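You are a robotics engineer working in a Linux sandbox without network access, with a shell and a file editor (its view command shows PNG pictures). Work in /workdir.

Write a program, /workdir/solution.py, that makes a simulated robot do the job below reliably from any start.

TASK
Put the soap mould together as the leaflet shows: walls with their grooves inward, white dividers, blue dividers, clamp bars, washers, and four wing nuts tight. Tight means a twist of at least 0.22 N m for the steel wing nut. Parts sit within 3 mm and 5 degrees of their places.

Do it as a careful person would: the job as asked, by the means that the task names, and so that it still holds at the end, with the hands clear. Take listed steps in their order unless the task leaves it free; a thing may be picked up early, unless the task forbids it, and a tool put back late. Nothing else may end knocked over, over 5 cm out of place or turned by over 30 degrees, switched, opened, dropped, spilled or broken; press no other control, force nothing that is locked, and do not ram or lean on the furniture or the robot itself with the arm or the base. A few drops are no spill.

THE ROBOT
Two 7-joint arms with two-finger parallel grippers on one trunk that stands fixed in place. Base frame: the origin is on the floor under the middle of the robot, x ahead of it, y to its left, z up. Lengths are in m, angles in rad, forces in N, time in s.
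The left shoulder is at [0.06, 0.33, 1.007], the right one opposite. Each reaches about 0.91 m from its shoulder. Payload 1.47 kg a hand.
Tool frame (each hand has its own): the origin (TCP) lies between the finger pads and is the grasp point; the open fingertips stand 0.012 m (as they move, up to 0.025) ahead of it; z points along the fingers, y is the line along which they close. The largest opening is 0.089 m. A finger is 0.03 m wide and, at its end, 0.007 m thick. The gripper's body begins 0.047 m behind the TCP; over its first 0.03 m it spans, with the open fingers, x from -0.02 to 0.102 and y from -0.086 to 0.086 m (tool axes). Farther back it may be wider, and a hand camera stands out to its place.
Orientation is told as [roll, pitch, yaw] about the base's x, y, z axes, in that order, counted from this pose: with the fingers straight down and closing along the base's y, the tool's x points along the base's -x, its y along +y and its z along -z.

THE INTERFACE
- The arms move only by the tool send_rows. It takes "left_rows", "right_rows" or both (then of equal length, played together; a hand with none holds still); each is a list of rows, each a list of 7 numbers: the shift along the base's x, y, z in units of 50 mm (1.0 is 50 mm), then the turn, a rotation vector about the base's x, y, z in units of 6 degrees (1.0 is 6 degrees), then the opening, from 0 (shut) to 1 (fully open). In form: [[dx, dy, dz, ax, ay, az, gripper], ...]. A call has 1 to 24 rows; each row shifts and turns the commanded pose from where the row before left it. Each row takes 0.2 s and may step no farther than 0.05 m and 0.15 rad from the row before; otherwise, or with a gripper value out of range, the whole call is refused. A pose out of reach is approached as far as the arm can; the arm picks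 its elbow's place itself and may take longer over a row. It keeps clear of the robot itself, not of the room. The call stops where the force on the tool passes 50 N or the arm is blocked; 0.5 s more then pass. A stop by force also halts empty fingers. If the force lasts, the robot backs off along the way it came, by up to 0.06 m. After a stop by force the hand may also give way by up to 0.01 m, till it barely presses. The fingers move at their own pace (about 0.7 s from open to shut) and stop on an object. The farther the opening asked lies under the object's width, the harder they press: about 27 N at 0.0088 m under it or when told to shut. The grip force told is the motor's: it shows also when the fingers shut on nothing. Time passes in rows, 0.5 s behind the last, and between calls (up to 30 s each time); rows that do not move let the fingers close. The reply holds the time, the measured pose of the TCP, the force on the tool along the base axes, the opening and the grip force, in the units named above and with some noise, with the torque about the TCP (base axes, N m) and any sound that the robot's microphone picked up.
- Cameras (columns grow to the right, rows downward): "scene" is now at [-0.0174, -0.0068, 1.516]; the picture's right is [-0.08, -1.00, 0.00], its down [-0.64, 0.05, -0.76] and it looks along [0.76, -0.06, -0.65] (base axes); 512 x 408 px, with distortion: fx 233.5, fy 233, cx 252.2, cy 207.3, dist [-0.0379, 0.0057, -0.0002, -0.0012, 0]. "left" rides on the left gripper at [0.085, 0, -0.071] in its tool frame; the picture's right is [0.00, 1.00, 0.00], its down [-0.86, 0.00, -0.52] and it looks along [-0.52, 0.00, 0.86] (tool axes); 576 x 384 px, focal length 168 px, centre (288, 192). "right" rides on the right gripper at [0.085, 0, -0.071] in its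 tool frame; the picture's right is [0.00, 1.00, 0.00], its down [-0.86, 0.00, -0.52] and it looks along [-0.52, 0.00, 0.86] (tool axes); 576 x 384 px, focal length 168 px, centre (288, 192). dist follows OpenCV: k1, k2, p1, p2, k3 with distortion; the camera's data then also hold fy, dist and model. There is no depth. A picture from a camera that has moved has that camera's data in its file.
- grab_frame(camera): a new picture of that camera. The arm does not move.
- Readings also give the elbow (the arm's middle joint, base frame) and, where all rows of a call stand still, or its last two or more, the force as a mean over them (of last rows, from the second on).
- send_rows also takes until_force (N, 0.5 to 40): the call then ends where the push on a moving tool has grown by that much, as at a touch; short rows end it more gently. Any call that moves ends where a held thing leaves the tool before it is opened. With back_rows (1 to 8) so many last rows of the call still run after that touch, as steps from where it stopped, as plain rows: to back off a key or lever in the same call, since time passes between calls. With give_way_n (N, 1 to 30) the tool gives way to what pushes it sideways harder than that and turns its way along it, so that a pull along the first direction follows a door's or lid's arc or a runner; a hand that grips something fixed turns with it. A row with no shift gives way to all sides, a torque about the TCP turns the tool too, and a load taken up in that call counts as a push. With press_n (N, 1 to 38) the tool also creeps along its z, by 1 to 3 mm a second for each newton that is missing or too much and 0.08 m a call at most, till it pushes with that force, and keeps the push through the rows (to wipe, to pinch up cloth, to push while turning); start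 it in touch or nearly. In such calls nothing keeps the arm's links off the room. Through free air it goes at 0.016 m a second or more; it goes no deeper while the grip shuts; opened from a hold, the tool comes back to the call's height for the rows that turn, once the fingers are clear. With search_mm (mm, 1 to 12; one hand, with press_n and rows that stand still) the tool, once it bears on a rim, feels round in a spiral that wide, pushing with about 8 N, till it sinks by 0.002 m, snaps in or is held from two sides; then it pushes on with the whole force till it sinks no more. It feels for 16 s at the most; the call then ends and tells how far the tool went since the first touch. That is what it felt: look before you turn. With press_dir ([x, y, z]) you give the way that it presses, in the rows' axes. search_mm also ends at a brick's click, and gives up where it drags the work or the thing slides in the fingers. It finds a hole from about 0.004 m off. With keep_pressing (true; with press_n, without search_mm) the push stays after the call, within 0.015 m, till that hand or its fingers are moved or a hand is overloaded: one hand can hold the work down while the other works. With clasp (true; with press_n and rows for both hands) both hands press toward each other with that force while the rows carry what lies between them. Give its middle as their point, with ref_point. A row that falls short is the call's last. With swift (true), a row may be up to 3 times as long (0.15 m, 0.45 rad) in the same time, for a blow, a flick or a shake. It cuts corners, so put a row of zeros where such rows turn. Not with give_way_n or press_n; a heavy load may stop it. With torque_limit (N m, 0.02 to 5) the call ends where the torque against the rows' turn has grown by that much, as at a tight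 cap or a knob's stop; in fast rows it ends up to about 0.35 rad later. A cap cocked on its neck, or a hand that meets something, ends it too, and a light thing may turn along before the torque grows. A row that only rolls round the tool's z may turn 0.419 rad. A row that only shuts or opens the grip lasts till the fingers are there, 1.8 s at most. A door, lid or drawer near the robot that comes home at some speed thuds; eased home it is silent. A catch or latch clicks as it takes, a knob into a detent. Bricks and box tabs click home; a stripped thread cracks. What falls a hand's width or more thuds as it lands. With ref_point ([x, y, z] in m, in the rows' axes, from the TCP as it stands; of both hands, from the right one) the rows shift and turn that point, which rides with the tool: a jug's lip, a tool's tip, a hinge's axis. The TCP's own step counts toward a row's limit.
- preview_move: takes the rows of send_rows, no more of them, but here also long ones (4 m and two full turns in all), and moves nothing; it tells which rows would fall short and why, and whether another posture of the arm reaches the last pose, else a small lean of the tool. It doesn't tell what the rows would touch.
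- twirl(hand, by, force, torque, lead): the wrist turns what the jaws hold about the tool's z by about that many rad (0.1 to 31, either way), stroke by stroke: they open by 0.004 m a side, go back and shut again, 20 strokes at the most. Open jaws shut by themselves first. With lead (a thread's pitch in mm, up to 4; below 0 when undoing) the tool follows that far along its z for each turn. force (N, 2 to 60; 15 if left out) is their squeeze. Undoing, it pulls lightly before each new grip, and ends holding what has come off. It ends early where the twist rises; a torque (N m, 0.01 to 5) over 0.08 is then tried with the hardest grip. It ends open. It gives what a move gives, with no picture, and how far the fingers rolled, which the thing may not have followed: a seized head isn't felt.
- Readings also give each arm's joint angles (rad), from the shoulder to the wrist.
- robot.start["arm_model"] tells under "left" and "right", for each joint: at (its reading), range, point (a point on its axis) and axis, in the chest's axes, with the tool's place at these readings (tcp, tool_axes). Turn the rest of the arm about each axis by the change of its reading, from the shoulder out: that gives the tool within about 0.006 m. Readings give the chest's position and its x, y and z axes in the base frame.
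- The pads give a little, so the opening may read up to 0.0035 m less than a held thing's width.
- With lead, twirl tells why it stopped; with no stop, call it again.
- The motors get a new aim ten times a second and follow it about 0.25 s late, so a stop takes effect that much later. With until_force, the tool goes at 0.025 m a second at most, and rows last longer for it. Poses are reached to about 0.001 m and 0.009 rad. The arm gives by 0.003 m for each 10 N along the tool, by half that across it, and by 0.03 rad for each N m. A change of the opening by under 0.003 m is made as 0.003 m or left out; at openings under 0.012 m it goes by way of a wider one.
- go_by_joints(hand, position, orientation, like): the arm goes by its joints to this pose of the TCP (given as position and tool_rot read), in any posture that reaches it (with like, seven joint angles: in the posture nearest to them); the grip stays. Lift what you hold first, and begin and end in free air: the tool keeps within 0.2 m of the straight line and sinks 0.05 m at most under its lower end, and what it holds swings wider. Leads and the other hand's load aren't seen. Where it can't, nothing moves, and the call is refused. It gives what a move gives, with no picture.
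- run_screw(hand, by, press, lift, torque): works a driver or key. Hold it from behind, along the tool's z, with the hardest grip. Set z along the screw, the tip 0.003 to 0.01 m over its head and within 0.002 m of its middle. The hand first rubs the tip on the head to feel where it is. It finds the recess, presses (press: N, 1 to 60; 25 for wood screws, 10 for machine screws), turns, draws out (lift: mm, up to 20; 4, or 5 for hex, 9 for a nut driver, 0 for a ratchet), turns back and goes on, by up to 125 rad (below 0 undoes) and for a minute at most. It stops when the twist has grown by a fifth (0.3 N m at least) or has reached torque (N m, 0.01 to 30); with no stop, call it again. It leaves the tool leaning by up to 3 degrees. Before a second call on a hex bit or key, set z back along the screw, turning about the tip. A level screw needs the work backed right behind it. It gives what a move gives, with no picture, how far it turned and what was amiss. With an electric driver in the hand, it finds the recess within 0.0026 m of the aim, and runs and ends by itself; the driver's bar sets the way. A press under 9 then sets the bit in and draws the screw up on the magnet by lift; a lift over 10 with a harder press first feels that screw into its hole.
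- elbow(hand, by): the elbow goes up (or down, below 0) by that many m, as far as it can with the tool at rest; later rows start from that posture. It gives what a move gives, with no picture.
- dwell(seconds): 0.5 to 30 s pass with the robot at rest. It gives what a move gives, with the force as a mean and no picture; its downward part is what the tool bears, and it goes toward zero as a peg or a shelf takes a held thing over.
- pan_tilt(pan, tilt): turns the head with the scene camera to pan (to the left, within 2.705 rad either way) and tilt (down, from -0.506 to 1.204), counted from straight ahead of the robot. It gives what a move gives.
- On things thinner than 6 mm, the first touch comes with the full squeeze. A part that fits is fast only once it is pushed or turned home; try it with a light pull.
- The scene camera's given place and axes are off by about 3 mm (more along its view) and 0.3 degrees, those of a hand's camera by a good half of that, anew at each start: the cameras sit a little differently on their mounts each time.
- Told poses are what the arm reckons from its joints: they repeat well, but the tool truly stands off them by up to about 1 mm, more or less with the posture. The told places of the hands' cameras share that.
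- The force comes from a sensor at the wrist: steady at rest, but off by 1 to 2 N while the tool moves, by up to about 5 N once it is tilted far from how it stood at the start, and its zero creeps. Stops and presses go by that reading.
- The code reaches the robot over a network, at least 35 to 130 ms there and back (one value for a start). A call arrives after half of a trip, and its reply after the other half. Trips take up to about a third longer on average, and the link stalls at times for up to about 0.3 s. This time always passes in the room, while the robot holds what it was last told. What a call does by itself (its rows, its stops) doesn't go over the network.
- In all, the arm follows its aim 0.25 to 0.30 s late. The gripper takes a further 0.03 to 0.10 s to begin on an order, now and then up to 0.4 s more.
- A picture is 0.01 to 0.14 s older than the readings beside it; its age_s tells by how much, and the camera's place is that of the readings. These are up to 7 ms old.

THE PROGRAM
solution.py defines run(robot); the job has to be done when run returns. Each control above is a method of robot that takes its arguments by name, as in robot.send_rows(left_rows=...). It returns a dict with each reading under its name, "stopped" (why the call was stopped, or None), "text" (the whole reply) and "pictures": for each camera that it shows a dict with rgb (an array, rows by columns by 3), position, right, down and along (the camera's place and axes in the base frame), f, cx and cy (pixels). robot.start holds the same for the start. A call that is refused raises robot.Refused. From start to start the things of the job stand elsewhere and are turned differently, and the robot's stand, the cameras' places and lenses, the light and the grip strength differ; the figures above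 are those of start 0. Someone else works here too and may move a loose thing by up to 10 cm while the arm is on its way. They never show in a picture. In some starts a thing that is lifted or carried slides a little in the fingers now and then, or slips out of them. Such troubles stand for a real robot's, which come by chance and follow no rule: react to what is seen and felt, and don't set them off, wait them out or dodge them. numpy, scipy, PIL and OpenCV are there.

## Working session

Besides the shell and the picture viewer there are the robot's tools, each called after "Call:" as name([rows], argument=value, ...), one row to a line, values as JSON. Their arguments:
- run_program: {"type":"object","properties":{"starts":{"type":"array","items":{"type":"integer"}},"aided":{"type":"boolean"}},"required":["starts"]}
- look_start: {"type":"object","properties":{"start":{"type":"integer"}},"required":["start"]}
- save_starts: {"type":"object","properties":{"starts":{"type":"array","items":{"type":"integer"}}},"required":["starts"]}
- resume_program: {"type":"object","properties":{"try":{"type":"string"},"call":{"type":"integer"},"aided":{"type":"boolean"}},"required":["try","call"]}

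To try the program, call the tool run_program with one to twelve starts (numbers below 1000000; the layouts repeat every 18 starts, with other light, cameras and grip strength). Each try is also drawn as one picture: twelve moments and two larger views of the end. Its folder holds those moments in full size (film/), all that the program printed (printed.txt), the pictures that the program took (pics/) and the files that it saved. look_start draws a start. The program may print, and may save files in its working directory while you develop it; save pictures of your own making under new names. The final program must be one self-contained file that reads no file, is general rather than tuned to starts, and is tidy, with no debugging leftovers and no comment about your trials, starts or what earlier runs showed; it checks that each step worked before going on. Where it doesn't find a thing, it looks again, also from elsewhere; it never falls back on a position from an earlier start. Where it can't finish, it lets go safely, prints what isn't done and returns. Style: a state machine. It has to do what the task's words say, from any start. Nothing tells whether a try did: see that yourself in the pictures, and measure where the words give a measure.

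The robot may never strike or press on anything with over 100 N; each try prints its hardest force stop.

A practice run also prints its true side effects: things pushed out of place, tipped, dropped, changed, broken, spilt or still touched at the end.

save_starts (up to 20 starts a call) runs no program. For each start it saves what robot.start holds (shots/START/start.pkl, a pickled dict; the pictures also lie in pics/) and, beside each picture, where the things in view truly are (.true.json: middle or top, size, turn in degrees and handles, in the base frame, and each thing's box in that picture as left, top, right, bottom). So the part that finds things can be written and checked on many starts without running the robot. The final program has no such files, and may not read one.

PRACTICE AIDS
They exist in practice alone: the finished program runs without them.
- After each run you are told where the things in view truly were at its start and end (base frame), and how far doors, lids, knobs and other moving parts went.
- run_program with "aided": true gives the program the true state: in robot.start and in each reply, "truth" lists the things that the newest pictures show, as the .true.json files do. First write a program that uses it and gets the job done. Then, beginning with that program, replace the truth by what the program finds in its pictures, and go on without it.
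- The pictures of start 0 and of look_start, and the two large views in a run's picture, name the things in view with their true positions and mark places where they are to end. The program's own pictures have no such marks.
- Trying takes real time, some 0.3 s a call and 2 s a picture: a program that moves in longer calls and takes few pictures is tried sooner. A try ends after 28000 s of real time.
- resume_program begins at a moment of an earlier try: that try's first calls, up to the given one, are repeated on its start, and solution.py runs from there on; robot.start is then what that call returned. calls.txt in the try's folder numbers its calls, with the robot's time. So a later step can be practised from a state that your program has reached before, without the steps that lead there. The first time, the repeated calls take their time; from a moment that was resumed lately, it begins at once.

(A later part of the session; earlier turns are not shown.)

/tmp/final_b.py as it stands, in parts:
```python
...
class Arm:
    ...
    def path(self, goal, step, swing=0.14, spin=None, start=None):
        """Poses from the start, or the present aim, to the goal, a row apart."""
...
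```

Call:
run_program(starts=[88,89,90,91,92,97,98,99,172,173])

```text
start 88: the program ran to its end; ended at 1737 s after 896 calls; force stops 0; side effects: none; picture: runs/041_start88/film.png
truly, at the start (base frame, m): mould base middle [0.774, -0.055, 0.789], turned -82.0 degrees; long mould wall middle [0.679, 0.144, 0.762], turned -178.0 degrees; short mould wall middle [0.716, 0.274, 0.762], turned 173.0 degrees; clamp bar middle [0.483, -0.009, 0.747], turned -79.0 degrees; long mould wall middle [0.729, 0.211, 0.762], turned -177.0 degrees; short mould wall middle [0.733, 0.366, 0.762], turned -172.0 degrees; clamp bar middle [0.58, -0.022, 0.747], turned -92.0 degrees; long white divider middle [0.749, -0.285, 0.775], turned 11.0 degrees; long white divider middle [0.757, -0.324, 0.775], turned 11.0 degrees; short blue divider middle [0.765, -0.363, 0.775], turned 11.0 degrees; short blue divider middle [0.772, -0.403, 0.775], turned 11.0 degrees; short blue divider middle [0.78, -0.442, 0.775], turned 11.0 degrees; thick washer middle [0.486, 0.264, 0.752], turned -82.0 degrees; thick washer middle [0.544, 0.272, 0.752], turned -82.0 degrees; thick washer middle [0.494, 0.204, 0.752], turned -82.0 degrees; thick washer middle [0.552, 0.212, 0.752], turned -82.0 degrees
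truly, at the end (base frame, m): mould base middle [0.775, -0.053, 0.789], turned -82.0 degrees; long mould wall middle [0.696, -0.065, 0.782], turned -82.0 degrees; short mould wall middle [0.789, -0.153, 0.782], turned 8.0 degrees; clamp bar middle [0.759, 0.065, 0.812], turned -172.0 degrees; long mould wall middle [0.855, -0.042, 0.782], turned 98.0 degrees; short mould wall middle [0.761, 0.046, 0.782], turned -172.0 degrees; clamp bar middle [0.792, -0.17, 0.812], turned -172.0 degrees; long white divider middle [0.798, -0.05, 0.787], turned 98.0 degrees; long white divider middle [0.751, -0.057, 0.787], turned 98.0 degrees; short blue divider middle [0.768, -0.006, 0.787], turned 8.0 degrees; short blue divider middle [0.781, -0.101, 0.787], turned 8.0 degrees; short blue divider middle [0.775, -0.053, 0.787], turned 8.0 degrees; thick washer middle [0.712, -0.181, 0.824], turned -134.0 degrees; thick washer middle [0.837, 0.074, 0.824], turned -104.0 degrees; thick washer middle [0.87, -0.159, 0.824], turned -105.0 degrees; thick washer middle [0.679, 0.052, 0.824], turned -104.0 degrees
Setback: the far long wall does not go in.
The mould is together; its wing nuts took 0.43, 0.46, 0.39, 0.40 N m.

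start 89: the program ran to its end; ended at 1586 s after 896 calls; force stops 0; side effects: loaf washer2 on the floor; picture: runs/041_start89/film.png
truly, at the start (base frame, m): mould base middle [0.768, -0.028, 0.789], turned -88.0 degrees; long mould wall middle [0.717, 0.171, 0.762], turned -179.0 degrees; short mould wall middle [0.76, 0.27, 0.762], turned 177.0 degrees; clamp bar middle [0.492, -0.086, 0.747], turned -105.0 degrees; long mould wall middle [0.646, 0.224, 0.762], turned 178.0 degrees; short mould wall middle [0.736, 0.318, 0.762], turned 170.0 degrees; clamp bar middle [0.578, -0.066, 0.747], turned -82.0 degrees; long white divider middle [0.731, -0.237, 0.775], turned -3.0 degrees; long white divider middle [0.729, -0.277, 0.775], turned -3.0 degrees; short blue divider middle [0.727, -0.317, 0.775], turned -3.0 degrees; short blue divider middle [0.726, -0.357, 0.775], turned -3.0 degrees; short blue divider middle [0.724, -0.397, 0.775], turned -3.0 degrees; thick washer middle [0.559, 0.391, 0.752], turned -118.0 degrees; thick washer middle [0.61, 0.364, 0.752], turned -118.0 degrees; thick washer middle [0.531, 0.339, 0.752], turned -118.0 degrees; thick washer middle [0.582, 0.311, 0.752], turned -118.0 degrees
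truly, at the end (base frame, m): mould base middle [0.531, -0.012, 0.789], turned -91.0 degrees; long mould wall middle [0.45, -0.011, 0.782], turned -91.0 degrees; short mould wall middle [0.533, 0.087, 0.782], turned 179.0 degrees; clamp bar middle [0.529, -0.129, 0.812], turned 179.0 degrees; long mould wall middle [0.612, -0.013, 0.782], turned 89.0 degrees; short mould wall middle [0.53, -0.113, 0.782], turned -1.0 degrees; clamp bar middle [0.532, 0.107, 0.812], turned 179.0 degrees; long white divider middle [0.507, -0.012, 0.787], turned 89.0 degrees; long white divider middle [0.555, -0.013, 0.787], turned 89.0 degrees; short blue divider middle [0.531, -0.06, 0.787], turned -1.0 degrees; short blue divider middle [0.532, -0.013, 0.787], turned -1.0 degrees; short blue divider middle [0.532, 0.036, 0.787], turned -1.0 degrees; thick washer middle [0.449, -0.129, 0.824], turned -171.0 degrees; thick washer middle [0.613, 0.105, 0.824], turned -144.0 degrees; thick washer middle [0.609, -0.131, 0.824], turned -143.0 degrees; steel wing nut middle [0.521, -0.237, 0.759], turned -61.0 degrees
Setback: the left arm stopped on its way: stopped in row 6 (left hand): the held thing left the tool; the commanded pose is now the measured one.
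Setback: there is no room to set the washer aside.
Setback: the washer is not where it was.
Setback: no washer is to be seen.
Setback: the washer is not where it was.
Setback: no washer is to be seen.
Setback: no washer is to be seen.
Setback: no washer is to be seen.
Setback: there is no room to set the washer aside.
Setback: the washer is not where it was.
Setback: no washer is to be seen.
Setback: the washer is not where it was.
Setback: no washer is to be seen.
Setback: the fingers met something at the washer.
Setback: no washer is to be seen.
Setback: no washer is to be seen.
Setback: the washer is not where it was.
Setback: no washer is to be seen.
Setback: no washer is to be seen.
Setback: no washer is to be seen.
Not done: near left washer, far right wing nut, far left wing nut, near right wing nut, near left wing nut.

start 90: the program ran to its end; ended at 1569 s after 835 calls; force stops 0; side effects: none; picture: runs/041_start90/film.png
truly, at the start (base frame, m): mould base middle [0.763, -0.046, 0.789], turned -93.0 degrees; long mould wall middle [0.716, 0.149, 0.762], turned 176.0 degrees; short mould wall middle [0.739, 0.264, 0.762], turned 161.0 degrees; clamp bar middle [0.48, -0.011, 0.747], turned -98.0 degrees; long mould wall middle [0.727, 0.201, 0.762], turned 178.0 degrees; short mould wall middle [0.783, 0.348, 0.762], turned -176.0 degrees; clamp bar middle [0.6, 0.009, 0.747], turned -101.0 degrees; long white divider middle [0.754, -0.291, 0.775], turned -20.0 degrees; long white divider middle [0.74, -0.329, 0.775], turned -20.0 degrees; short blue divider middle [0.727, -0.366, 0.775], turned -20.0 degrees; short blue divider middle [0.713, -0.404, 0.775], turned -20.0 degrees; short blue divider middle [0.7, -0.442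, 0.775], turned -20.0 degrees; thick washer middle [0.506, 0.335, 0.752], turned -98.0 degrees; thick washer middle [0.564, 0.327, 0.752], turned -98.0 degrees; thick washer middle [0.498, 0.276, 0.752], turned -98.0 degrees; thick washer middle [0.555, 0.268, 0.752], turned -98.0 degrees
truly, at the end (base frame, m): mould base middle [0.763, -0.045, 0.789], turned -93.0 degrees; long mould wall middle [0.684, -0.041, 0.782], turned -93.0 degrees; short mould wall middle [0.76, -0.145, 0.782], turned -3.0 degrees; clamp bar middle [0.769, 0.074, 0.812], turned 177.0 degrees; long mould wall middle [0.844, -0.048, 0.782], turned 87.0 degrees; short mould wall middle [0.769, 0.056, 0.782], turned 178.0 degrees; clamp bar middle [0.758, -0.162, 0.812], turned 177.0 degrees; long white divider middle [0.74, -0.044, 0.787], turned 87.0 degrees; long white divider middle [0.788, -0.045, 0.787], turned 87.0 degrees; short blue divider middle [0.762, -0.092, 0.787], turned -2.0 degrees; short blue divider middle [0.766, 0.004, 0.787], turned -3.0 degrees; short blue divider middle [0.764, -0.044, 0.787], turned -3.0 degrees; thick washer middle [0.848, 0.07, 0.824], turned -133.0 degrees; thick washer middle [0.837, -0.166, 0.824], turned -131.0 degrees; thick washer middle [0.678, -0.158, 0.824], turned -162.0 degrees; thick washer middle [0.689, 0.077, 0.824], turned -130.0 degrees
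The mould is together; its wing nuts took 0.42, 0.43, 0.47, 0.48 N m.

start 91: the program ran to its end; ended at 1505 s after 819 calls; force stops 0; side effects: none; picture: runs/041_start91/film.png
truly, at the start (base frame, m): mould base middle [0.756, -0.034, 0.789], turned -100.0 degrees; long mould wall middle [0.738, 0.165, 0.762], turned 178.0 degrees; short mould wall middle [0.687, 0.272, 0.762], turned -175.0 degrees; clamp bar middle [0.52, -0.001, 0.747], turned -82.0 degrees; long mould wall middle [0.73, 0.217, 0.762], turned 176.0 degrees; short mould wall middle [0.866, 0.318, 0.762], turned 160.0 degrees; clamp bar middle [0.593, 0.003, 0.747], turned -90.0 degrees; long white divider middle [0.789, -0.307, 0.775], turned -35.0 degrees; long white divider middle [0.766, -0.339, 0.775], turned -35.0 degrees; short blue divider middle [0.743, -0.372, 0.775], turned -35.0 degrees; short blue divider middle [0.72, -0.405, 0.775], turned -35.0 degrees; short blue divider middle [0.697, -0.437, 0.775], turned -35.0 degrees; thick washer middle [0.495, 0.332, 0.752], turned -94.0 degrees; thick washer middle [0.553, 0.328, 0.752], turned -94.0 degrees; thick washer middle [0.491, 0.273, 0.752], turned -94.0 degrees; thick washer middle [0.549, 0.268, 0.752], turned -94.0 degrees
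truly, at the end (base frame, m): mould base middle [0.753, -0.033, 0.789], turned -100.0 degrees; long mould wall middle [0.674, -0.018, 0.782], turned -100.0 degrees; short mould wall middle [0.736, -0.131, 0.782], turned -10.0 degrees; clamp bar middle [0.733, -0.15, 0.812], turned 170.0 degrees; long mould wall middle [0.832, -0.047, 0.782], turned 80.0 degrees; short mould wall middle [0.772, 0.066, 0.782], turned 170.0 degrees; clamp bar middle [0.774, 0.083, 0.812], turned 170.0 degrees; long white divider middle [0.777, -0.037, 0.787], turned 80.0 degrees; long white divider middle [0.73, -0.028, 0.787], turned 80.0 degrees; short blue divider middle [0.745, -0.079, 0.787], turned -10.0 degrees; short blue divider middle [0.761, 0.015, 0.787], turned -10.0 degrees; short blue divider middle [0.753, -0.032, 0.787], turned -10.0 degrees; thick washer middle [0.853, 0.07, 0.824], turned -132.0 degrees; thick washer middle [0.811, -0.164, 0.824], turned -135.0 degrees; thick washer middle [0.695, 0.098, 0.824], turned -134.0 degrees; thick washer middle [0.654, -0.135, 0.824], turned -166.0 degrees
The mould is together; its wing nuts took 0.47, 0.47, 0.39, 0.46 N m.

start 92: the program ran to its end; ended at 1609 s after 836 calls; force stops 0; side effects: none; picture: runs/041_start92/film.png
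truly, at the start (base frame, m): mould base middle [0.759, -0.053, 0.789], turned -88.0 degrees; long mould wall middle [0.61, 0.153, 0.762], turned 176.0 degrees; short mould wall middle [0.748, 0.278, 0.762], turned 175.0 degrees; clamp bar middle [0.498, -0.121, 0.747], turned -92.0 degrees; long mould wall middle [0.739, 0.205, 0.762], turned -178.0 degrees; short mould wall middle [0.717, 0.361, 0.762], turned -160.0 degrees; clamp bar middle [0.574, -0.095, 0.747], turned -85.0 degrees; long white divider middle [0.783, -0.306, 0.775], turned -18.0 degrees; long white divider middle [0.77, -0.344, 0.775], turned -18.0 degrees; short blue divider middle [0.758, -0.382, 0.775], turned -18.0 degrees; short blue divider middle [0.745, -0.42, 0.775], turned -18.0 degrees; short blue divider middle [0.733, -0.458, 0.775], turned -18.0 degrees; thick washer middle [0.49, 0.29, 0.752], turned -94.0 degrees; thick washer middle [0.548, 0.286, 0.752], turned -94.0 degrees; thick washer middle [0.486, 0.23, 0.752], turned -94.0 degrees; thick washer middle [0.544, 0.226, 0.752], turned -94.0 degrees
truly, at the end (base frame, m): mould base middle [0.755, -0.051, 0.789], turned -88.0 degrees; long mould wall middle [0.674, -0.053, 0.782], turned -88.0 degrees; short mould wall middle [0.759, -0.15, 0.783], turned 2.0 degrees; clamp bar middle [0.76, -0.169, 0.812], turned -178.0 degrees; long mould wall middle [0.835, -0.047, 0.782], turned 92.0 degrees; short mould wall middle [0.751, 0.05, 0.782], turned -178.0 degrees; clamp bar middle [0.751, 0.066, 0.812], turned -178.0 degrees; long white divider middle [0.73, -0.051, 0.787], turned 92.0 degrees; long white divider middle [0.778, -0.049, 0.787], turned 92.0 degrees; short blue divider middle [0.754, -0.05, 0.787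], turned 2.0 degrees; short blue divider middle [0.756, -0.098, 0.787], turned 2.0 degrees; short blue divider middle [0.752, -0.002, 0.787], turned 2.0 degrees; thick washer middle [0.68, -0.172, 0.824], turned -154.0 degrees; thick washer middle [0.83, 0.069, 0.824], turned -122.0 degrees; thick washer middle [0.839, -0.165, 0.824], turned -123.0 degrees; thick washer middle [0.67, 0.064, 0.824], turned -123.0 degrees
The mould is together; its wing nuts took 0.50, 0.42, 0.57, 0.42 N m.

start 97: the program ran to its end; ended at 1495 s after 815 calls; force stops 0; side effects: none; picture: runs/041_start97/film.png
truly, at the start (base frame, m): mould base middle [0.757, -0.05, 0.789], turned -92.0 degrees; long mould wall middle [0.691, 0.153, 0.762], turned 175.0 degrees; short mould wall middle [0.727, 0.267, 0.762], turned 179.0 degrees; clamp bar middle [0.521, -0.135, 0.747], turned -86.0 degrees; long mould wall middle [0.74, 0.207, 0.762], turned 180.0 degrees; short mould wall middle [0.801, 0.335, 0.762], turned -149.0 degrees; clamp bar middle [0.59, -0.043, 0.747], turned -97.0 degrees; long white divider middle [0.772, -0.245, 0.775], turned -8.0 degrees; long white divider middle [0.767, -0.285, 0.775], turned -8.0 degrees; short blue divider middle [0.762, -0.325, 0.775], turned -8.0 degrees; short blue divider middle [0.756, -0.364, 0.775], turned -8.0 degrees; short blue divider middle [0.751, -0.404, 0.775], turned -8.0 degrees; thick washer middle [0.591, 0.399, 0.752], turned -108.0 degrees; thick washer middle [0.647, 0.381, 0.752], turned -108.0 degrees; thick washer middle [0.573, 0.342, 0.752], turned -108.0 degrees; thick washer middle [0.629, 0.324, 0.752], turned -108.0 degrees
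truly, at the end (base frame, m): mould base middle [0.754, -0.049, 0.789], turned -92.0 degrees; long mould wall middle [0.835, -0.052, 0.782], turned 88.0 degrees; short mould wall middle [0.752, -0.149, 0.783], turned -1.0 degrees; clamp bar middle [0.752, -0.168, 0.812], turned 178.0 degrees; long mould wall middle [0.674, -0.048, 0.782], turned -91.0 degrees; short mould wall middle [0.758, 0.051, 0.782], turned 179.0 degrees; clamp bar middle [0.758, 0.068, 0.812], turned 178.0 degrees; long white divider middle [0.73, -0.049, 0.787], turned 88.0 degrees; long white divider middle [0.778, -0.05, 0.787], turned 88.0 degrees; short blue divider middle [0.753, -0.098, 0.787], turned -1.0 degrees; short blue divider middle [0.756, -0.001, 0.787], turned -1.0 degrees; short blue divider middle [0.754, -0.049, 0.787], turned -1.0 degrees; thick washer middle [0.678, 0.071, 0.824], turned -144.0 degrees; thick washer middle [0.671, -0.165, 0.824], turned -176.0 degrees; thick washer middle [0.838, 0.067, 0.824], turned -145.0 degrees; thick washer middle [0.831, -0.17, 0.824], turned -145.0 degrees
The mould is together; its wing nuts took 0.45, 0.51, 0.47, 0.40 N m.

start 98: the program ran to its end; ended at 1772 s after 978 calls; force stops 0; side effects: none; picture: runs/041_start98/film.png
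truly, at the start (base frame, m): mould base middle [0.758, -0.044, 0.789], turned -96.0 degrees; long mould wall middle [0.716, 0.16, 0.762], turned -174.0 degrees; short mould wall middle [0.725, 0.29, 0.762], turned 180.0 degrees; clamp bar middle [0.505, -0.012, 0.747], turned -80.0 degrees; long mould wall middle [0.722, 0.22, 0.762], turned -176.0 degrees; short mould wall middle [0.721, 0.349, 0.762], turned 164.0 degrees; clamp bar middle [0.586, -0.076, 0.747], turned -84.0 degrees; long white divider middle [0.737, -0.256, 0.775], turned 20.0 degrees; long white divider middle [0.751, -0.293, 0.775], turned 20.0 degrees; short blue divider middle [0.764, -0.331, 0.775], turned 20.0 degrees; short blue divider middle [0.778, -0.369, 0.775], turned 20.0 degrees; short blue divider middle [0.791, -0.406, 0.775], turned 20.0 degrees; thick washer middle [0.507, 0.367, 0.752], turned -113.0 degrees; thick washer middle [0.561, 0.344, 0.752], turned -113.0 degrees; thick washer middle [0.484, 0.312, 0.752], turned -113.0 degrees; thick washer middle [0.537, 0.289, 0.752], turned -113.0 degrees
truly, at the end (base frame, m): mould base middle [0.756, -0.042, 0.789], turned -96.0 degrees; long mould wall middle [0.836, -0.05, 0.782], turned 84.0 degrees; short mould wall middle [0.746, -0.142, 0.783], turned -6.0 degrees; clamp bar middle [0.742, -0.16, 0.812], turned 174.0 degrees; long mould wall middle [0.675, -0.033, 0.782], turned -96.0 degrees; short mould wall middle [0.767, 0.058, 0.782], turned 174.0 degrees; clamp bar middle [0.768, 0.075, 0.812], turned 174.0 degrees; long white divider middle [0.78, -0.044, 0.787], turned 84.0 degrees; long white divider middle [0.732, -0.039, 0.787], turned 84.0 degrees; short blue divider middle [0.756, -0.042, 0.787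], turned -6.0 degrees; short blue divider middle [0.76, 0.006, 0.787], turned -6.0 degrees; short blue divider middle [0.751, -0.09, 0.787], turned -6.0 degrees; thick washer middle [0.664, -0.15, 0.824], turned -179.0 degrees; thick washer middle [0.822, -0.167, 0.824], turned -149.0 degrees; thick washer middle [0.848, 0.066, 0.824], turned -149.0 degrees; thick washer middle [0.689, 0.084, 0.824], turned -147.0 degrees
Setback: the right short wall does not sit right.
The mould is together; its wing nuts took 0.46, 0.50, 0.44, 0.49 N m.

start 99: the program ran to its end; ended at 1693 s after 877 calls; force stops 0; side effects: none; picture: runs/041_start99/film.png
truly, at the start (base frame, m): mould base middle [0.722, -0.045, 0.789], turned -91.0 degrees; long mould wall middle [0.684, 0.142, 0.762], turned 176.0 degrees; short mould wall middle [0.702, 0.257, 0.762], turned -179.0 degrees; clamp bar middle [0.51, -0.117, 0.747], turned -75.0 degrees; long mould wall middle [0.646, 0.205, 0.762], turned -174.0 degrees; short mould wall middle [0.716, 0.361, 0.762], turned 159.0 degrees; clamp bar middle [0.582, -0.05, 0.747], turned -90.0 degrees; long white divider middle [0.734, -0.305, 0.775], turned 30.0 degrees; long white divider middle [0.754, -0.34, 0.775], turned 30.0 degrees; short blue divider middle [0.774, -0.374, 0.775], turned 30.0 degrees; short blue divider middle [0.794, -0.409, 0.775], turned 30.0 degrees; short blue divider middle [0.814, -0.444, 0.775], turned 30.0 degrees; thick washer middle [0.533, 0.382, 0.752], turned -106.0 degrees; thick washer middle [0.589, 0.366, 0.752], turned -106.0 degrees; thick washer middle [0.517, 0.325, 0.752], turned -106.0 degrees; thick washer middle [0.572, 0.309, 0.752], turned -106.0 degrees
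truly, at the end (base frame, m): mould base middle [0.721, -0.044, 0.789], turned -92.0 degrees; long mould wall middle [0.64, -0.043, 0.782], turned -92.0 degrees; short mould wall middle [0.719, -0.145, 0.782], turned -1.0 degrees; clamp bar middle [0.718, -0.162, 0.812], turned 179.0 degrees; long mould wall middle [0.802, -0.046, 0.782], turned 88.0 degrees; short mould wall middle [0.723, 0.055, 0.783], turned 179.0 degrees; clamp bar middle [0.724, 0.074, 0.812], turned 179.0 degrees; long white divider middle [0.744, -0.045, 0.787], turned 89.0 degrees; long white divider middle [0.696, -0.044, 0.787], turned 89.0 degrees; short blue divider middle [0.722, 0.003, 0.787], turned -1.0 degrees; short blue divider middle [0.72, -0.092, 0.787], turned -1.0 degrees; short blue divider middle [0.721, -0.045, 0.787], turned -1.0 degrees; thick washer middle [0.644, 0.076, 0.824], turned -144.0 degrees; thick washer middle [0.638, -0.16, 0.824], turned -174.0 degrees; thick washer middle [0.798, -0.164, 0.824], turned -143.0 degrees; thick washer middle [0.803, 0.071, 0.824], turned -144.0 degrees
Setback: the clamp bar is not where it was.
The mould is together; its wing nuts took 0.41, 0.38, 0.47, 0.40 N m.

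start 172: the program ran to its end; ended at 1745 s after 881 calls; force stops 0; side effects: none; picture: runs/041_start172/film.png
truly, at the start (base frame, m): mould base middle [0.761, -0.063, 0.789], turned -86.0 degrees; long mould wall middle [0.697, 0.152, 0.762], turned -179.0 degrees; short mould wall middle [0.834, 0.274, 0.762], turned -179.0 degrees; clamp bar middle [0.504, 0.005, 0.747], turned -87.0 degrees; long mould wall middle [0.708, 0.206, 0.762], turned -180.0 degrees; short mould wall middle [0.821, 0.323, 0.762], turned 178.0 degrees; clamp bar middle [0.576, -0.034, 0.747], turned -82.0 degrees; long white divider middle [0.74, -0.281, 0.775], turned -7.0 degrees; long white divider middle [0.735, -0.32, 0.775], turned -7.0 degrees; short blue divider middle [0.73, -0.36, 0.775], turned -7.0 degrees; short blue divider middle [0.725, -0.4, 0.775], turned -7.0 degrees; short blue divider middle [0.72, -0.439, 0.775], turned -7.0 degrees; thick washer middle [0.563, 0.373, 0.752], turned -99.0 degrees; thick washer middle [0.62, 0.364, 0.752], turned -99.0 degrees; thick washer middle [0.553, 0.314, 0.752], turned -99.0 degrees; thick washer middle [0.61, 0.305, 0.752], turned -99.0 degrees
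truly, at the end (base frame, m): mould base middle [0.76, -0.062, 0.789], turned -86.0 degrees; long mould wall middle [0.679, -0.068, 0.782], turned -86.0 degrees; short mould wall middle [0.753, 0.037, 0.783], turned -176.0 degrees; clamp bar middle [0.767, -0.18, 0.812], turned -176.0 degrees; long mould wall middle [0.84, -0.057, 0.782], turned 94.0 degrees; short mould wall middle [0.768, -0.162, 0.782], turned 4.0 degrees; clamp bar middle [0.751, 0.056, 0.812], turned -176.0 degrees; long white divider middle [0.736, -0.064, 0.787], turned 94.0 degrees; long white divider middle [0.784, -0.061, 0.787], turned 94.0 degrees; short blue divider middle [0.764, -0.11, 0.787], turned 4.0 degrees; short blue divider middle [0.76, -0.063, 0.787], turned 4.0 degrees; short blue divider middle [0.757, -0.014, 0.787], turned 4.0 degrees; thick washer middle [0.672, 0.05, 0.824], turned -125.0 degrees; thick washer middle [0.688, -0.184, 0.824], turned -156.0 degrees; thick washer middle [0.847, -0.173, 0.824], turned -125.0 degrees; thick washer middle [0.831, 0.062, 0.824], turned -125.0 degrees
Setback: the clamp bar is not where it was.
The mould is together; its wing nuts took 0.46, 0.39, 0.41, 0.40 N m.

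start 173: the program ran to its end; ended at 1807 s after 937 calls; force stops 0; side effects: none; picture: runs/041_start173/film.png
truly, at the start (base frame, m): mould base middle [0.773, -0.047, 0.789], turned -87.0 degrees; long mould wall middle [0.667, 0.148, 0.762], turned 177.0 degrees; short mould wall middle [0.861, 0.262, 0.762], turned 165.0 degrees; clamp bar middle [0.492, -0.042, 0.747], turned -91.0 degrees; long mould wall middle [0.704, 0.2, 0.762], turned 177.0 degrees; short mould wall middle [0.725, 0.36, 0.762], turned -144.0 degrees; clamp bar middle [0.601, 0.018, 0.747], turned -106.0 degrees; long white divider middle [0.74, -0.27, 0.775], turned -5.0 degrees; long white divider middle [0.737, -0.31, 0.775], turned -5.0 degrees; short blue divider middle [0.734, -0.35, 0.775], turned -5.0 degrees; short blue divider middle [0.73, -0.39, 0.775], turned -5.0 degrees; short blue divider middle [0.727, -0.429, 0.775], turned -5.0 degrees; thick washer middle [0.524, 0.359, 0.752], turned -62.0 degrees; thick washer middle [0.575, 0.386, 0.752], turned -62.0 degrees; thick washer middle [0.553, 0.306, 0.752], turned -62.0 degrees; thick washer middle [0.604, 0.333, 0.752], turned -62.0 degrees
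truly, at the end (base frame, m): mould base middle [0.774, -0.047, 0.789], turned -87.0 degrees; long mould wall middle [0.695, -0.05, 0.782], turned -87.0 degrees; short mould wall middle [0.771, 0.053, 0.783], turned -177.0 degrees; clamp bar middle [0.78, -0.164, 0.812], turned -178.0 degrees; long mould wall middle [0.854, -0.042, 0.782], turned 93.0 degrees; short mould wall middle [0.78, -0.146, 0.782], turned 3.0 degrees; clamp bar middle [0.767, 0.072, 0.812], turned -177.0 degrees; long white divider middle [0.751, -0.048, 0.787], turned 93.0 degrees; long white divider middle [0.799, -0.045, 0.787], turned 93.0 degrees; short blue divider middle [0.773, 0.002, 0.787], turned 3.0 degrees; short blue divider middle [0.775, -0.046, 0.787], turned 3.0 degrees; short blue divider middle [0.777, -0.094, 0.787], turned 3.0 degrees; thick washer middle [0.7, -0.168, 0.824], turned -128.0 degrees; thick washer middle [0.689, 0.067, 0.824], turned -95.0 degrees; thick washer middle [0.848, 0.075, 0.824], turned -94.0 degrees; thick washer middle [0.859, -0.161, 0.824], turned -94.0 degrees
Setback: the clamp bar did not come up.
Setback: the washer did not come up.
The mould is together; its wing nuts took 0.52, 0.40, 0.43, 0.42 N m.
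```

```bash
cd /workdir; cmp solution.py /tmp/final_b.py && echo same; ls runs/041_start89 runs/041_start88/film; cat > /tmp/meas.py <<'E'
import numpy as np
R={
88:"B .775 -.053 -82;L .696 -.065 -82;S .789 -.153 8;C .759 .065 -172;L .855 -.042 98;S .761 .046 -172;C .792 -.17 -172;W .798 -.05 98;W .751 -.057 98;U .768 -.006 8;U .781 -.101 8;U .775 -.053 8;T .712 -.181 0;T .837 .074 0;T .87 -.159 0;T .679 .052 0",
90:"B .763 -.045 -93;L .684 -.041 -93;S .76 -.145 -3;C .769 .074 177;L .844 -.048 87;S .769 .056 178;C .758 -.162 177;W .74 -.044 87;W .788 -.045 87;U .762 -.092 -2;U .766 .004 -3;U .764 -.044 -3;T .848 .07 0;T .837 -.166 0;T .678 -.158 0;T .689 .077 0",
91:"B .753 -.033 -100;L .674 -.018 -100;S .736 -.131 -10;C .733 -.15 170;L .832 -.047 80;S .772 .066 170;C .774 .083 170;W .777 -.037 80;W .73 -.028 80;U .745 -.079 -10;U .761 .015 -10;U .753 -.032 -10;T .853 .07 0;T .811 -.164 0;T .695 .098 0;T .654 -.135 0",
92:"B .755 -.051 -88;L .674 -.053 -88;S .759 -.15 2;C .76 -.169 -178;L .835 -.047 92;S .751 .05 -178;C .751 .066 -178;W .73 -.051 92;W .778 -.049 92;U .754 -.05 2;U .756 -.098 2;U .752 -.002 2;T .68 -.172 0;T .83 .069 0;T .839 -.165 0;T .67 .064 0",
97:"B .754 -.049 -92;L .835 -.052 88;S .752 -.149 -1;C .752 -.168 178;L .674 -.048 -91;S .758 .051 179;C .758 .068 178;W .73 -.049 88;W .778 -.05 88;U .753 -.098 -1;U .756 -.001 -1;U .754 -.049 -1;T .678 .071 0;T .671 -.165 0;T .838 .067 0;T .831 -.17 0",
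98:"B .756 -.042 -96;L .836 -.05 84;S .746 -.142 -6;C .742 -.16 174;L .675 -.033 -96;S .767 .058 174;C .768 .075 174;W .78 -.044 84;W .732 -.039 84;U .756 -.042 -6;U .76 .006 -6;U .751 -.09 -6;T .664 -.15 0;T .822 -.167 0;T .848 .066 0;T .689 .084 0",
99:"B .721 -.044 -92;L .64 -.043 -92;S .719 -.145 -1;C .718 -.162 179;L .802 -.046 88;S .723 .055 179;C .724 .074 179;W .744 -.045 89;W .696 -.044 89;U .722 .003 -1;U .72 -.092 -1;U .721 -.045 -1;T .644 .076 0;T .638 -.16 0;T .798 -.164 0;T .803 .071 0",
172:"B .76 -.062 -86;L .679 -.068 -86;S .753 .037 -176;C .767 -.18 -176;L .84 -.057 94;S .768 -.162 4;C .751 .056 -176;W .736 -.064 94;W .784 -.061 94;U .764 -.11 4;U .76 -.063 4;U .757 -.014 4;T .672 .05 0;T .688 -.184 0;T .847 -.173 0;T .831 .062 0",
173:"B .774 -.047 -87;L .695 -.05 -87;S .771 .053 -177;C .78 -.164 -178;L .854 -.042 93;S .78 -.146 3;C .767 .072 -177;W .751 -.048 93;W .799 -.045 93;U .773 .002 3;U .775 -.046 3;U .777 -.094 3;T .7 -.168 0;T .689 .067 0;T .848 .075 0;T .859 -.161 0"}
P={'L':[(0,80.3,[180]),(0,-80.3,[0])],'S':[(100,0,[90]),(-100,0,[-90])],'W':[(0,y,[0,180]) for y in (24,-24)],'U':[(x,0,[90,-90]) for x in (0,48,-48)],'C':[(x,0,[90,-90]) for x in (118,-118)],'T':[(x,y,None) for x in (118,-118) for y in (80,-80)]}
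for s,t in R.items():
    rows=[r.split() for r in t.split(';')]; bx,by,ba=map(float,rows[0][1:]); c,n=np.cos(np.radians(ba)),np.sin(np.radians(ba)); e=[];a=[];used=set()
    for k,x,y,w in rows[1:]:
        dx,dy=(float(x)-bx)*1000,(float(y)-by)*1000; u,v=c*dx+n*dy,-n*dx+c*dy
        p=min(P[k],key=lambda p:np.hypot(p[0]-u,p[1]-v)); used.add((k,p[0],p[1])); e.append(np.hypot(p[0]-u,p[1]-v))
        if p[2]: a.append(min(abs((float(w)-ba-q+180)%360-180) for q in p[2]))
    print(s,len(used),'places; worst offset %.1f mm, worst turn %.0f deg'%(max(e),max(a)))
E
python /tmp/meas.py
```

```text
same
runs/041_start88/film:
00_0s.png
01_39s.png
02_133s.png
03_198s.png
04_280s.png
05_408s.png
06_625s.png
07_856s.png
08_1054s.png
09_1232s.png
10_1521s.png
11_1737s.png

runs/041_start89:
calls.txt
film
film.png
pics
printed.txt
solution.py
88 15 places; worst offset 1.3 mm, worst turn 0 deg
90 15 places; worst offset 2.2 mm, worst turn 1 deg
91 15 places; worst offset 1.7 mm, worst turn 0 deg
92 15 places; worst offset 1.7 mm, worst turn 0 deg
97 15 places; worst offset 2.4 mm, worst turn 1 deg
98 15 places; worst offset 1.8 mm, worst turn 0 deg
99 15 places; worst offset 2.1 mm, worst turn 1 deg
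172 15 places; worst offset 1.5 mm, worst turn 0 deg
173 15 places; worst offset 2.2 mm, worst turn 1 deg
```

View /workdir/runs/041_start89/film.png

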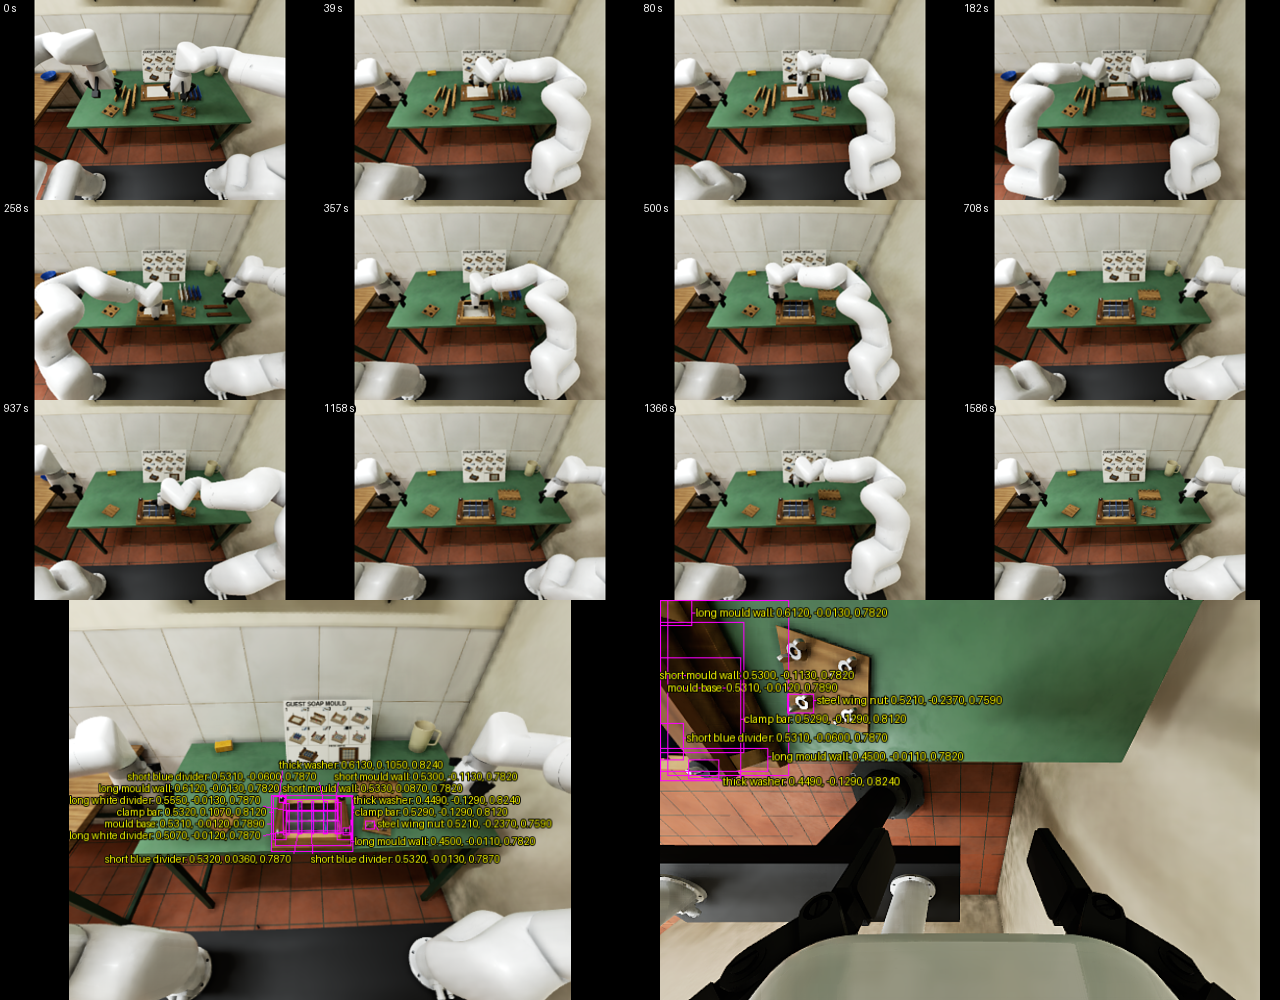

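View /workdir/runs/041_start173/film.png

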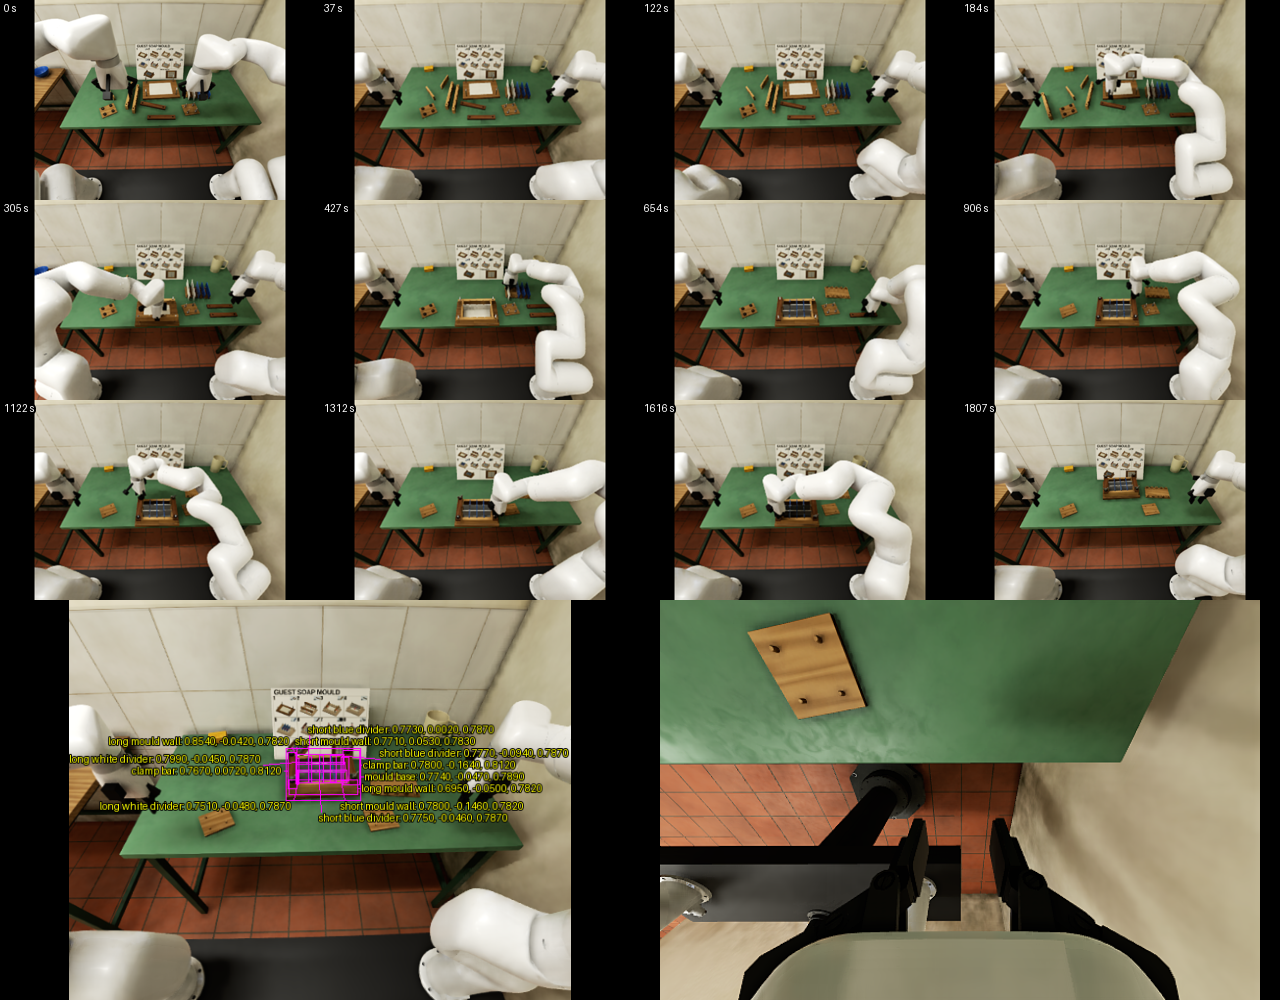

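```bash
cd /workdir; cmp solution.py /tmp/final_b.py && echo same; python3 -m py_compile solution.py && echo compiles; grep -n "open(\|np.load\|pickle\|imwrite\|truth" solution.py | head; ls -d runs/041_*; for d in runs/041_start*; do echo "== $d"; ls $d/pics | grep png | tail -4 | tr '\n' ' '; echo; tail -8 $d/printed.txt; done
```

```text
same
compiles
runs/041_start172
runs/041_start173
runs/041_start88
runs/041_start89
runs/041_start90
runs/041_start91
runs/041_start92
runs/041_start97
runs/041_start98
runs/041_start99
== runs/041_start172
922_left.png 925_left.png 926_right.png 936_left.png 
Setback: the clamp bar is not where it was.
The mould is together; its wing nuts took 0.46, 0.39, 0.41, 0.40 N m.
== runs/041_start173
982_left.png 985_left.png 986_right.png 997_left.png 
Setback: the clamp bar did not come up.
Setback: the washer did not come up.
The mould is together; its wing nuts took 0.52, 0.40, 0.43, 0.42 N m.
== runs/041_start88
940_left.png 943_left.png 944_right.png 954_left.png 
Setback: the far long wall does not go in.
The mould is together; its wing nuts took 0.43, 0.46, 0.39, 0.40 N m.
== runs/041_start89
946_left.png 948_left.png 951_right.png 953_right.png 
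Setback: the fingers met something at the washer.
Setback: no washer is to be seen.
Setback: no washer is to be seen.
Setback: the washer is not where it was.
Setback: no washer is to be seen.
Setback: no washer is to be seen.
Setback: no washer is to be seen.
Not done: near left washer, far right wing nut, far left wing nut, near right wing nut, near left wing nut.
== runs/041_start90
878_left.png 881_left.png 882_right.png 893_left.png 
The mould is together; its wing nuts took 0.42, 0.43, 0.47, 0.48 N m.
== runs/041_start91
860_left.png 863_left.png 864_right.png 875_left.png 
The mould is together; its wing nuts took 0.47, 0.47, 0.39, 0.46 N m.
== runs/041_start92
879_left.png 882_left.png 883_right.png 893_left.png 
The mould is together; its wing nuts took 0.50, 0.42, 0.57, 0.42 N m.
== runs/041_start97
859_left.png 862_left.png 863_right.png 872_left.png 
The mould is together; its wing nuts took 0.45, 0.51, 0.47, 0.40 N m.
== runs/041_start98
885_right.png 971_right.png 983_right.png 994_right.png 
Setback: the right short wall does not sit right.
The mould is together; its wing nuts took 0.46, 0.50, 0.44, 0.49 N m.
== runs/041_start99
918_left.png 921_left.png 922_right.png 931_left.png 
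Setback: the clamp bar is not where it was.
The mould is together; its wing nuts took 0.41, 0.38, 0.47, 0.40 N m.
```

```bash
cd /workdir; python3 - <<'E'
import glob,os
from PIL import Image,ImageDraw
S=[88,90,91,92,97,98,99,172,173]
W=Image.new('RGB',(3*640,3*440))
for i,s in enumerate(S):
    fs=sorted(glob.glob(f'runs/041_start{s}/pics/*.png'),key=lambda f:int(os.path.basename(f).split('_')[0]))
    im=Image.open(fs[-1]).convert('RGB')
    w,h=im.size
    im=im.crop((w//2-160,40,w//2+160,260)).resize((640,440),Image.LANCZOS)
    ImageDraw.Draw(im).text((5,5),f'{s} {os.path.basename(fs[-1])}',fill=(255,0,0))
    W.paste(im,((i%3)*640,(i//3)*440))
W.save('/tmp/last9.png')
E
ls runs/041_start90 runs/041_start90/film
```

```text
runs/041_start90:
calls.txt
film
film.png
pics
printed.txt
solution.py

runs/041_start90/film:
00_0s.png
01_40s.png
02_125s.png
03_190s.png
04_264s.png
05_370s.png
06_569s.png
07_782s.png
08_965s.png
09_1136s.png
10_1401s.png
11_1569s.png
```

View /tmp/last9.png

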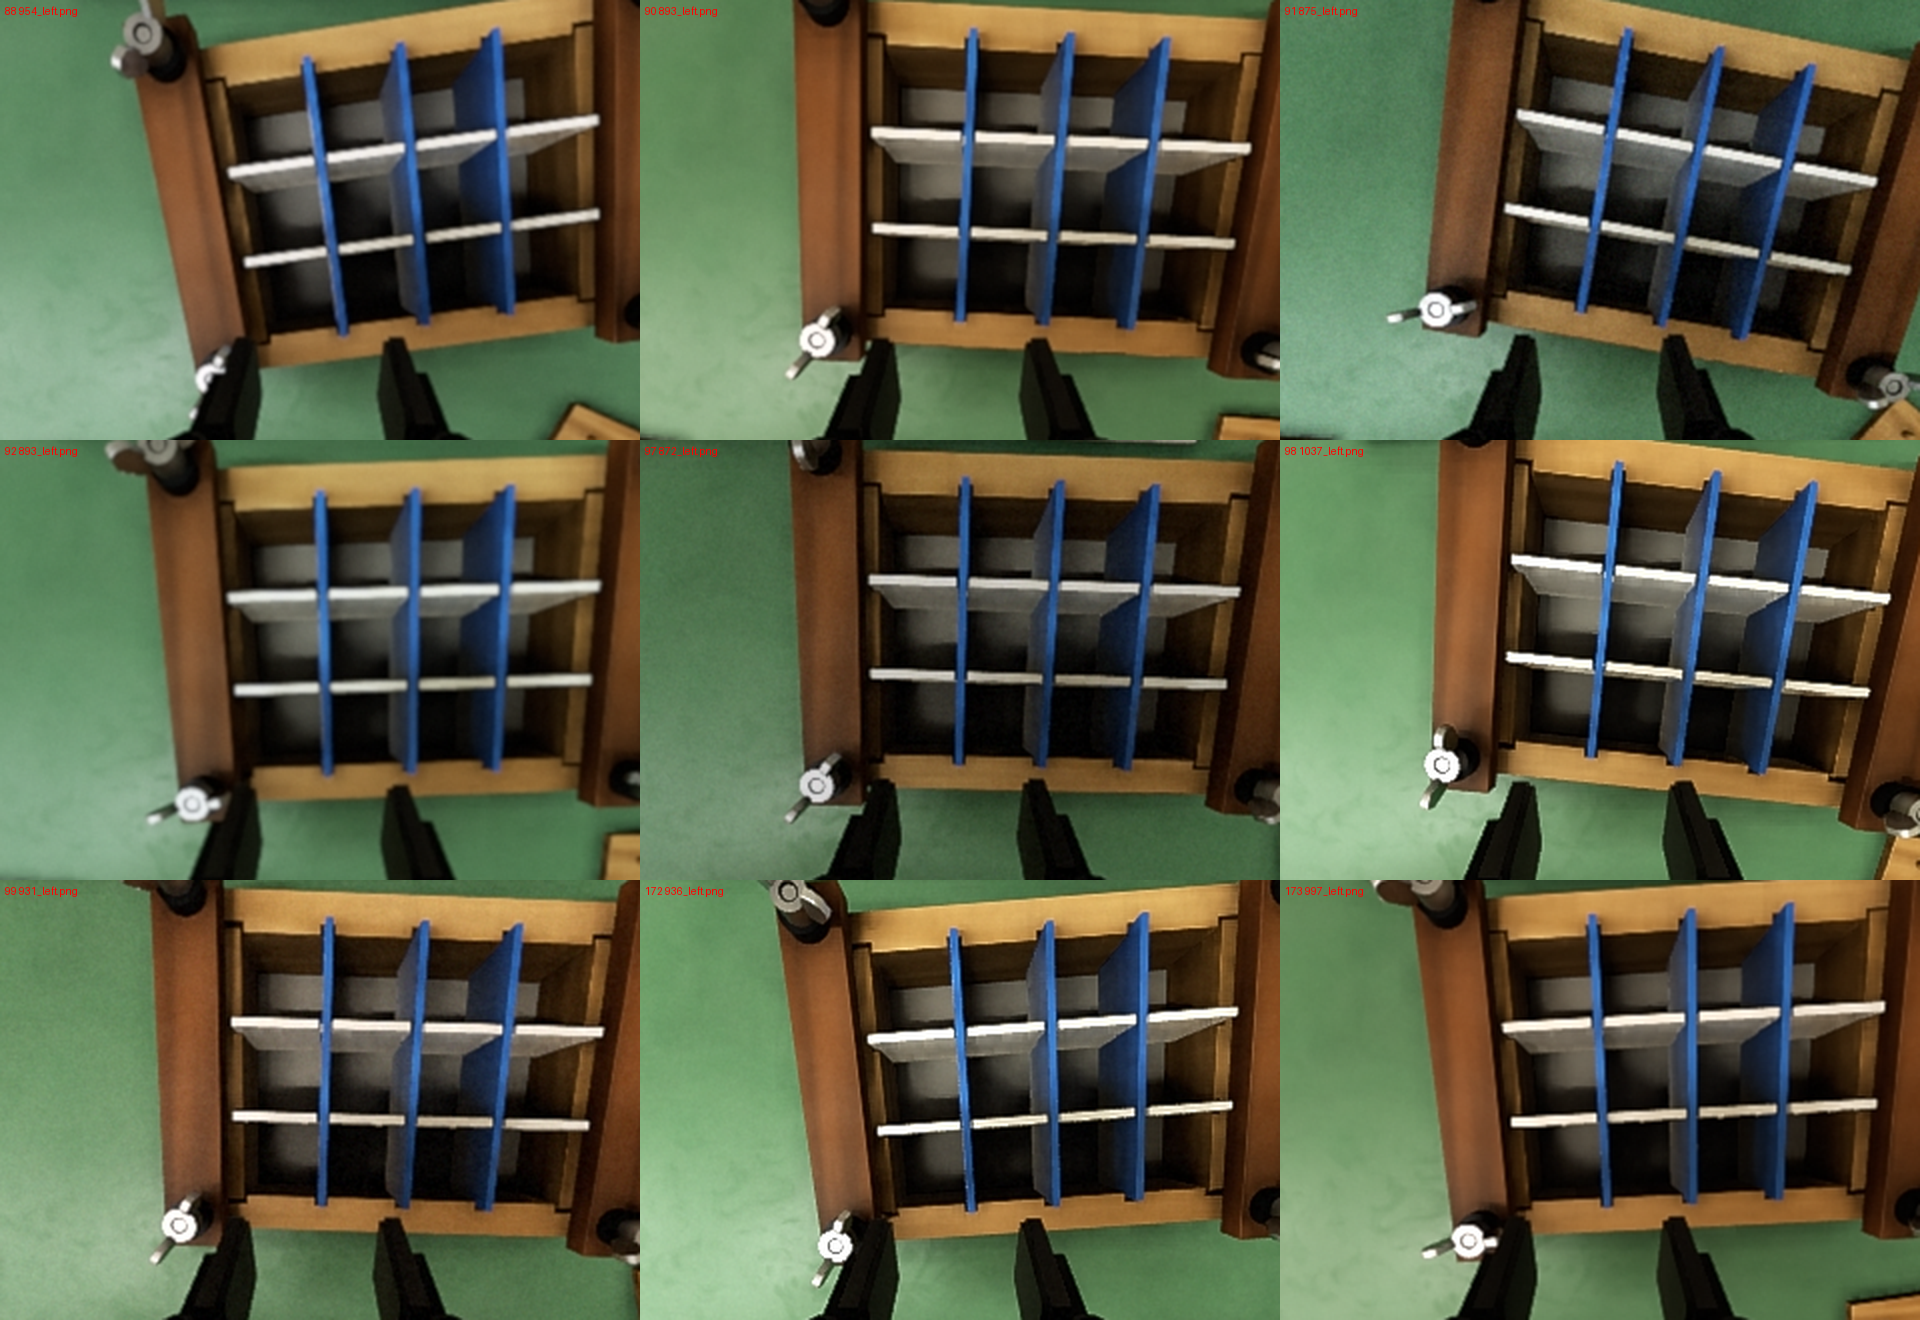

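```bash
cd /workdir; python3 - <<'E'
import glob,os
from PIL import Image,ImageDraw
S=[88,90,91,92,97,98,99,172,173]
W=Image.new('RGB',(3*660,3*450))
for i,s in enumerate(S):
    fs=sorted(glob.glob(f'runs/041_start{s}/pics/*.png'),key=lambda f:int(os.path.basename(f).split('_')[0]))
    im=Image.open(fs[-1]).convert('RGB')
    im=im.crop((140,0,536,270)).resize((660,450),Image.LANCZOS)
    ImageDraw.Draw(im).text((5,5),f'{s} {os.path.basename(fs[-1])}',fill=(255,0,0))
    W.paste(im,((i%3)*660,(i//3)*450))
W.save('/tmp/last9b.png')
E
```

```text
(no output)
```

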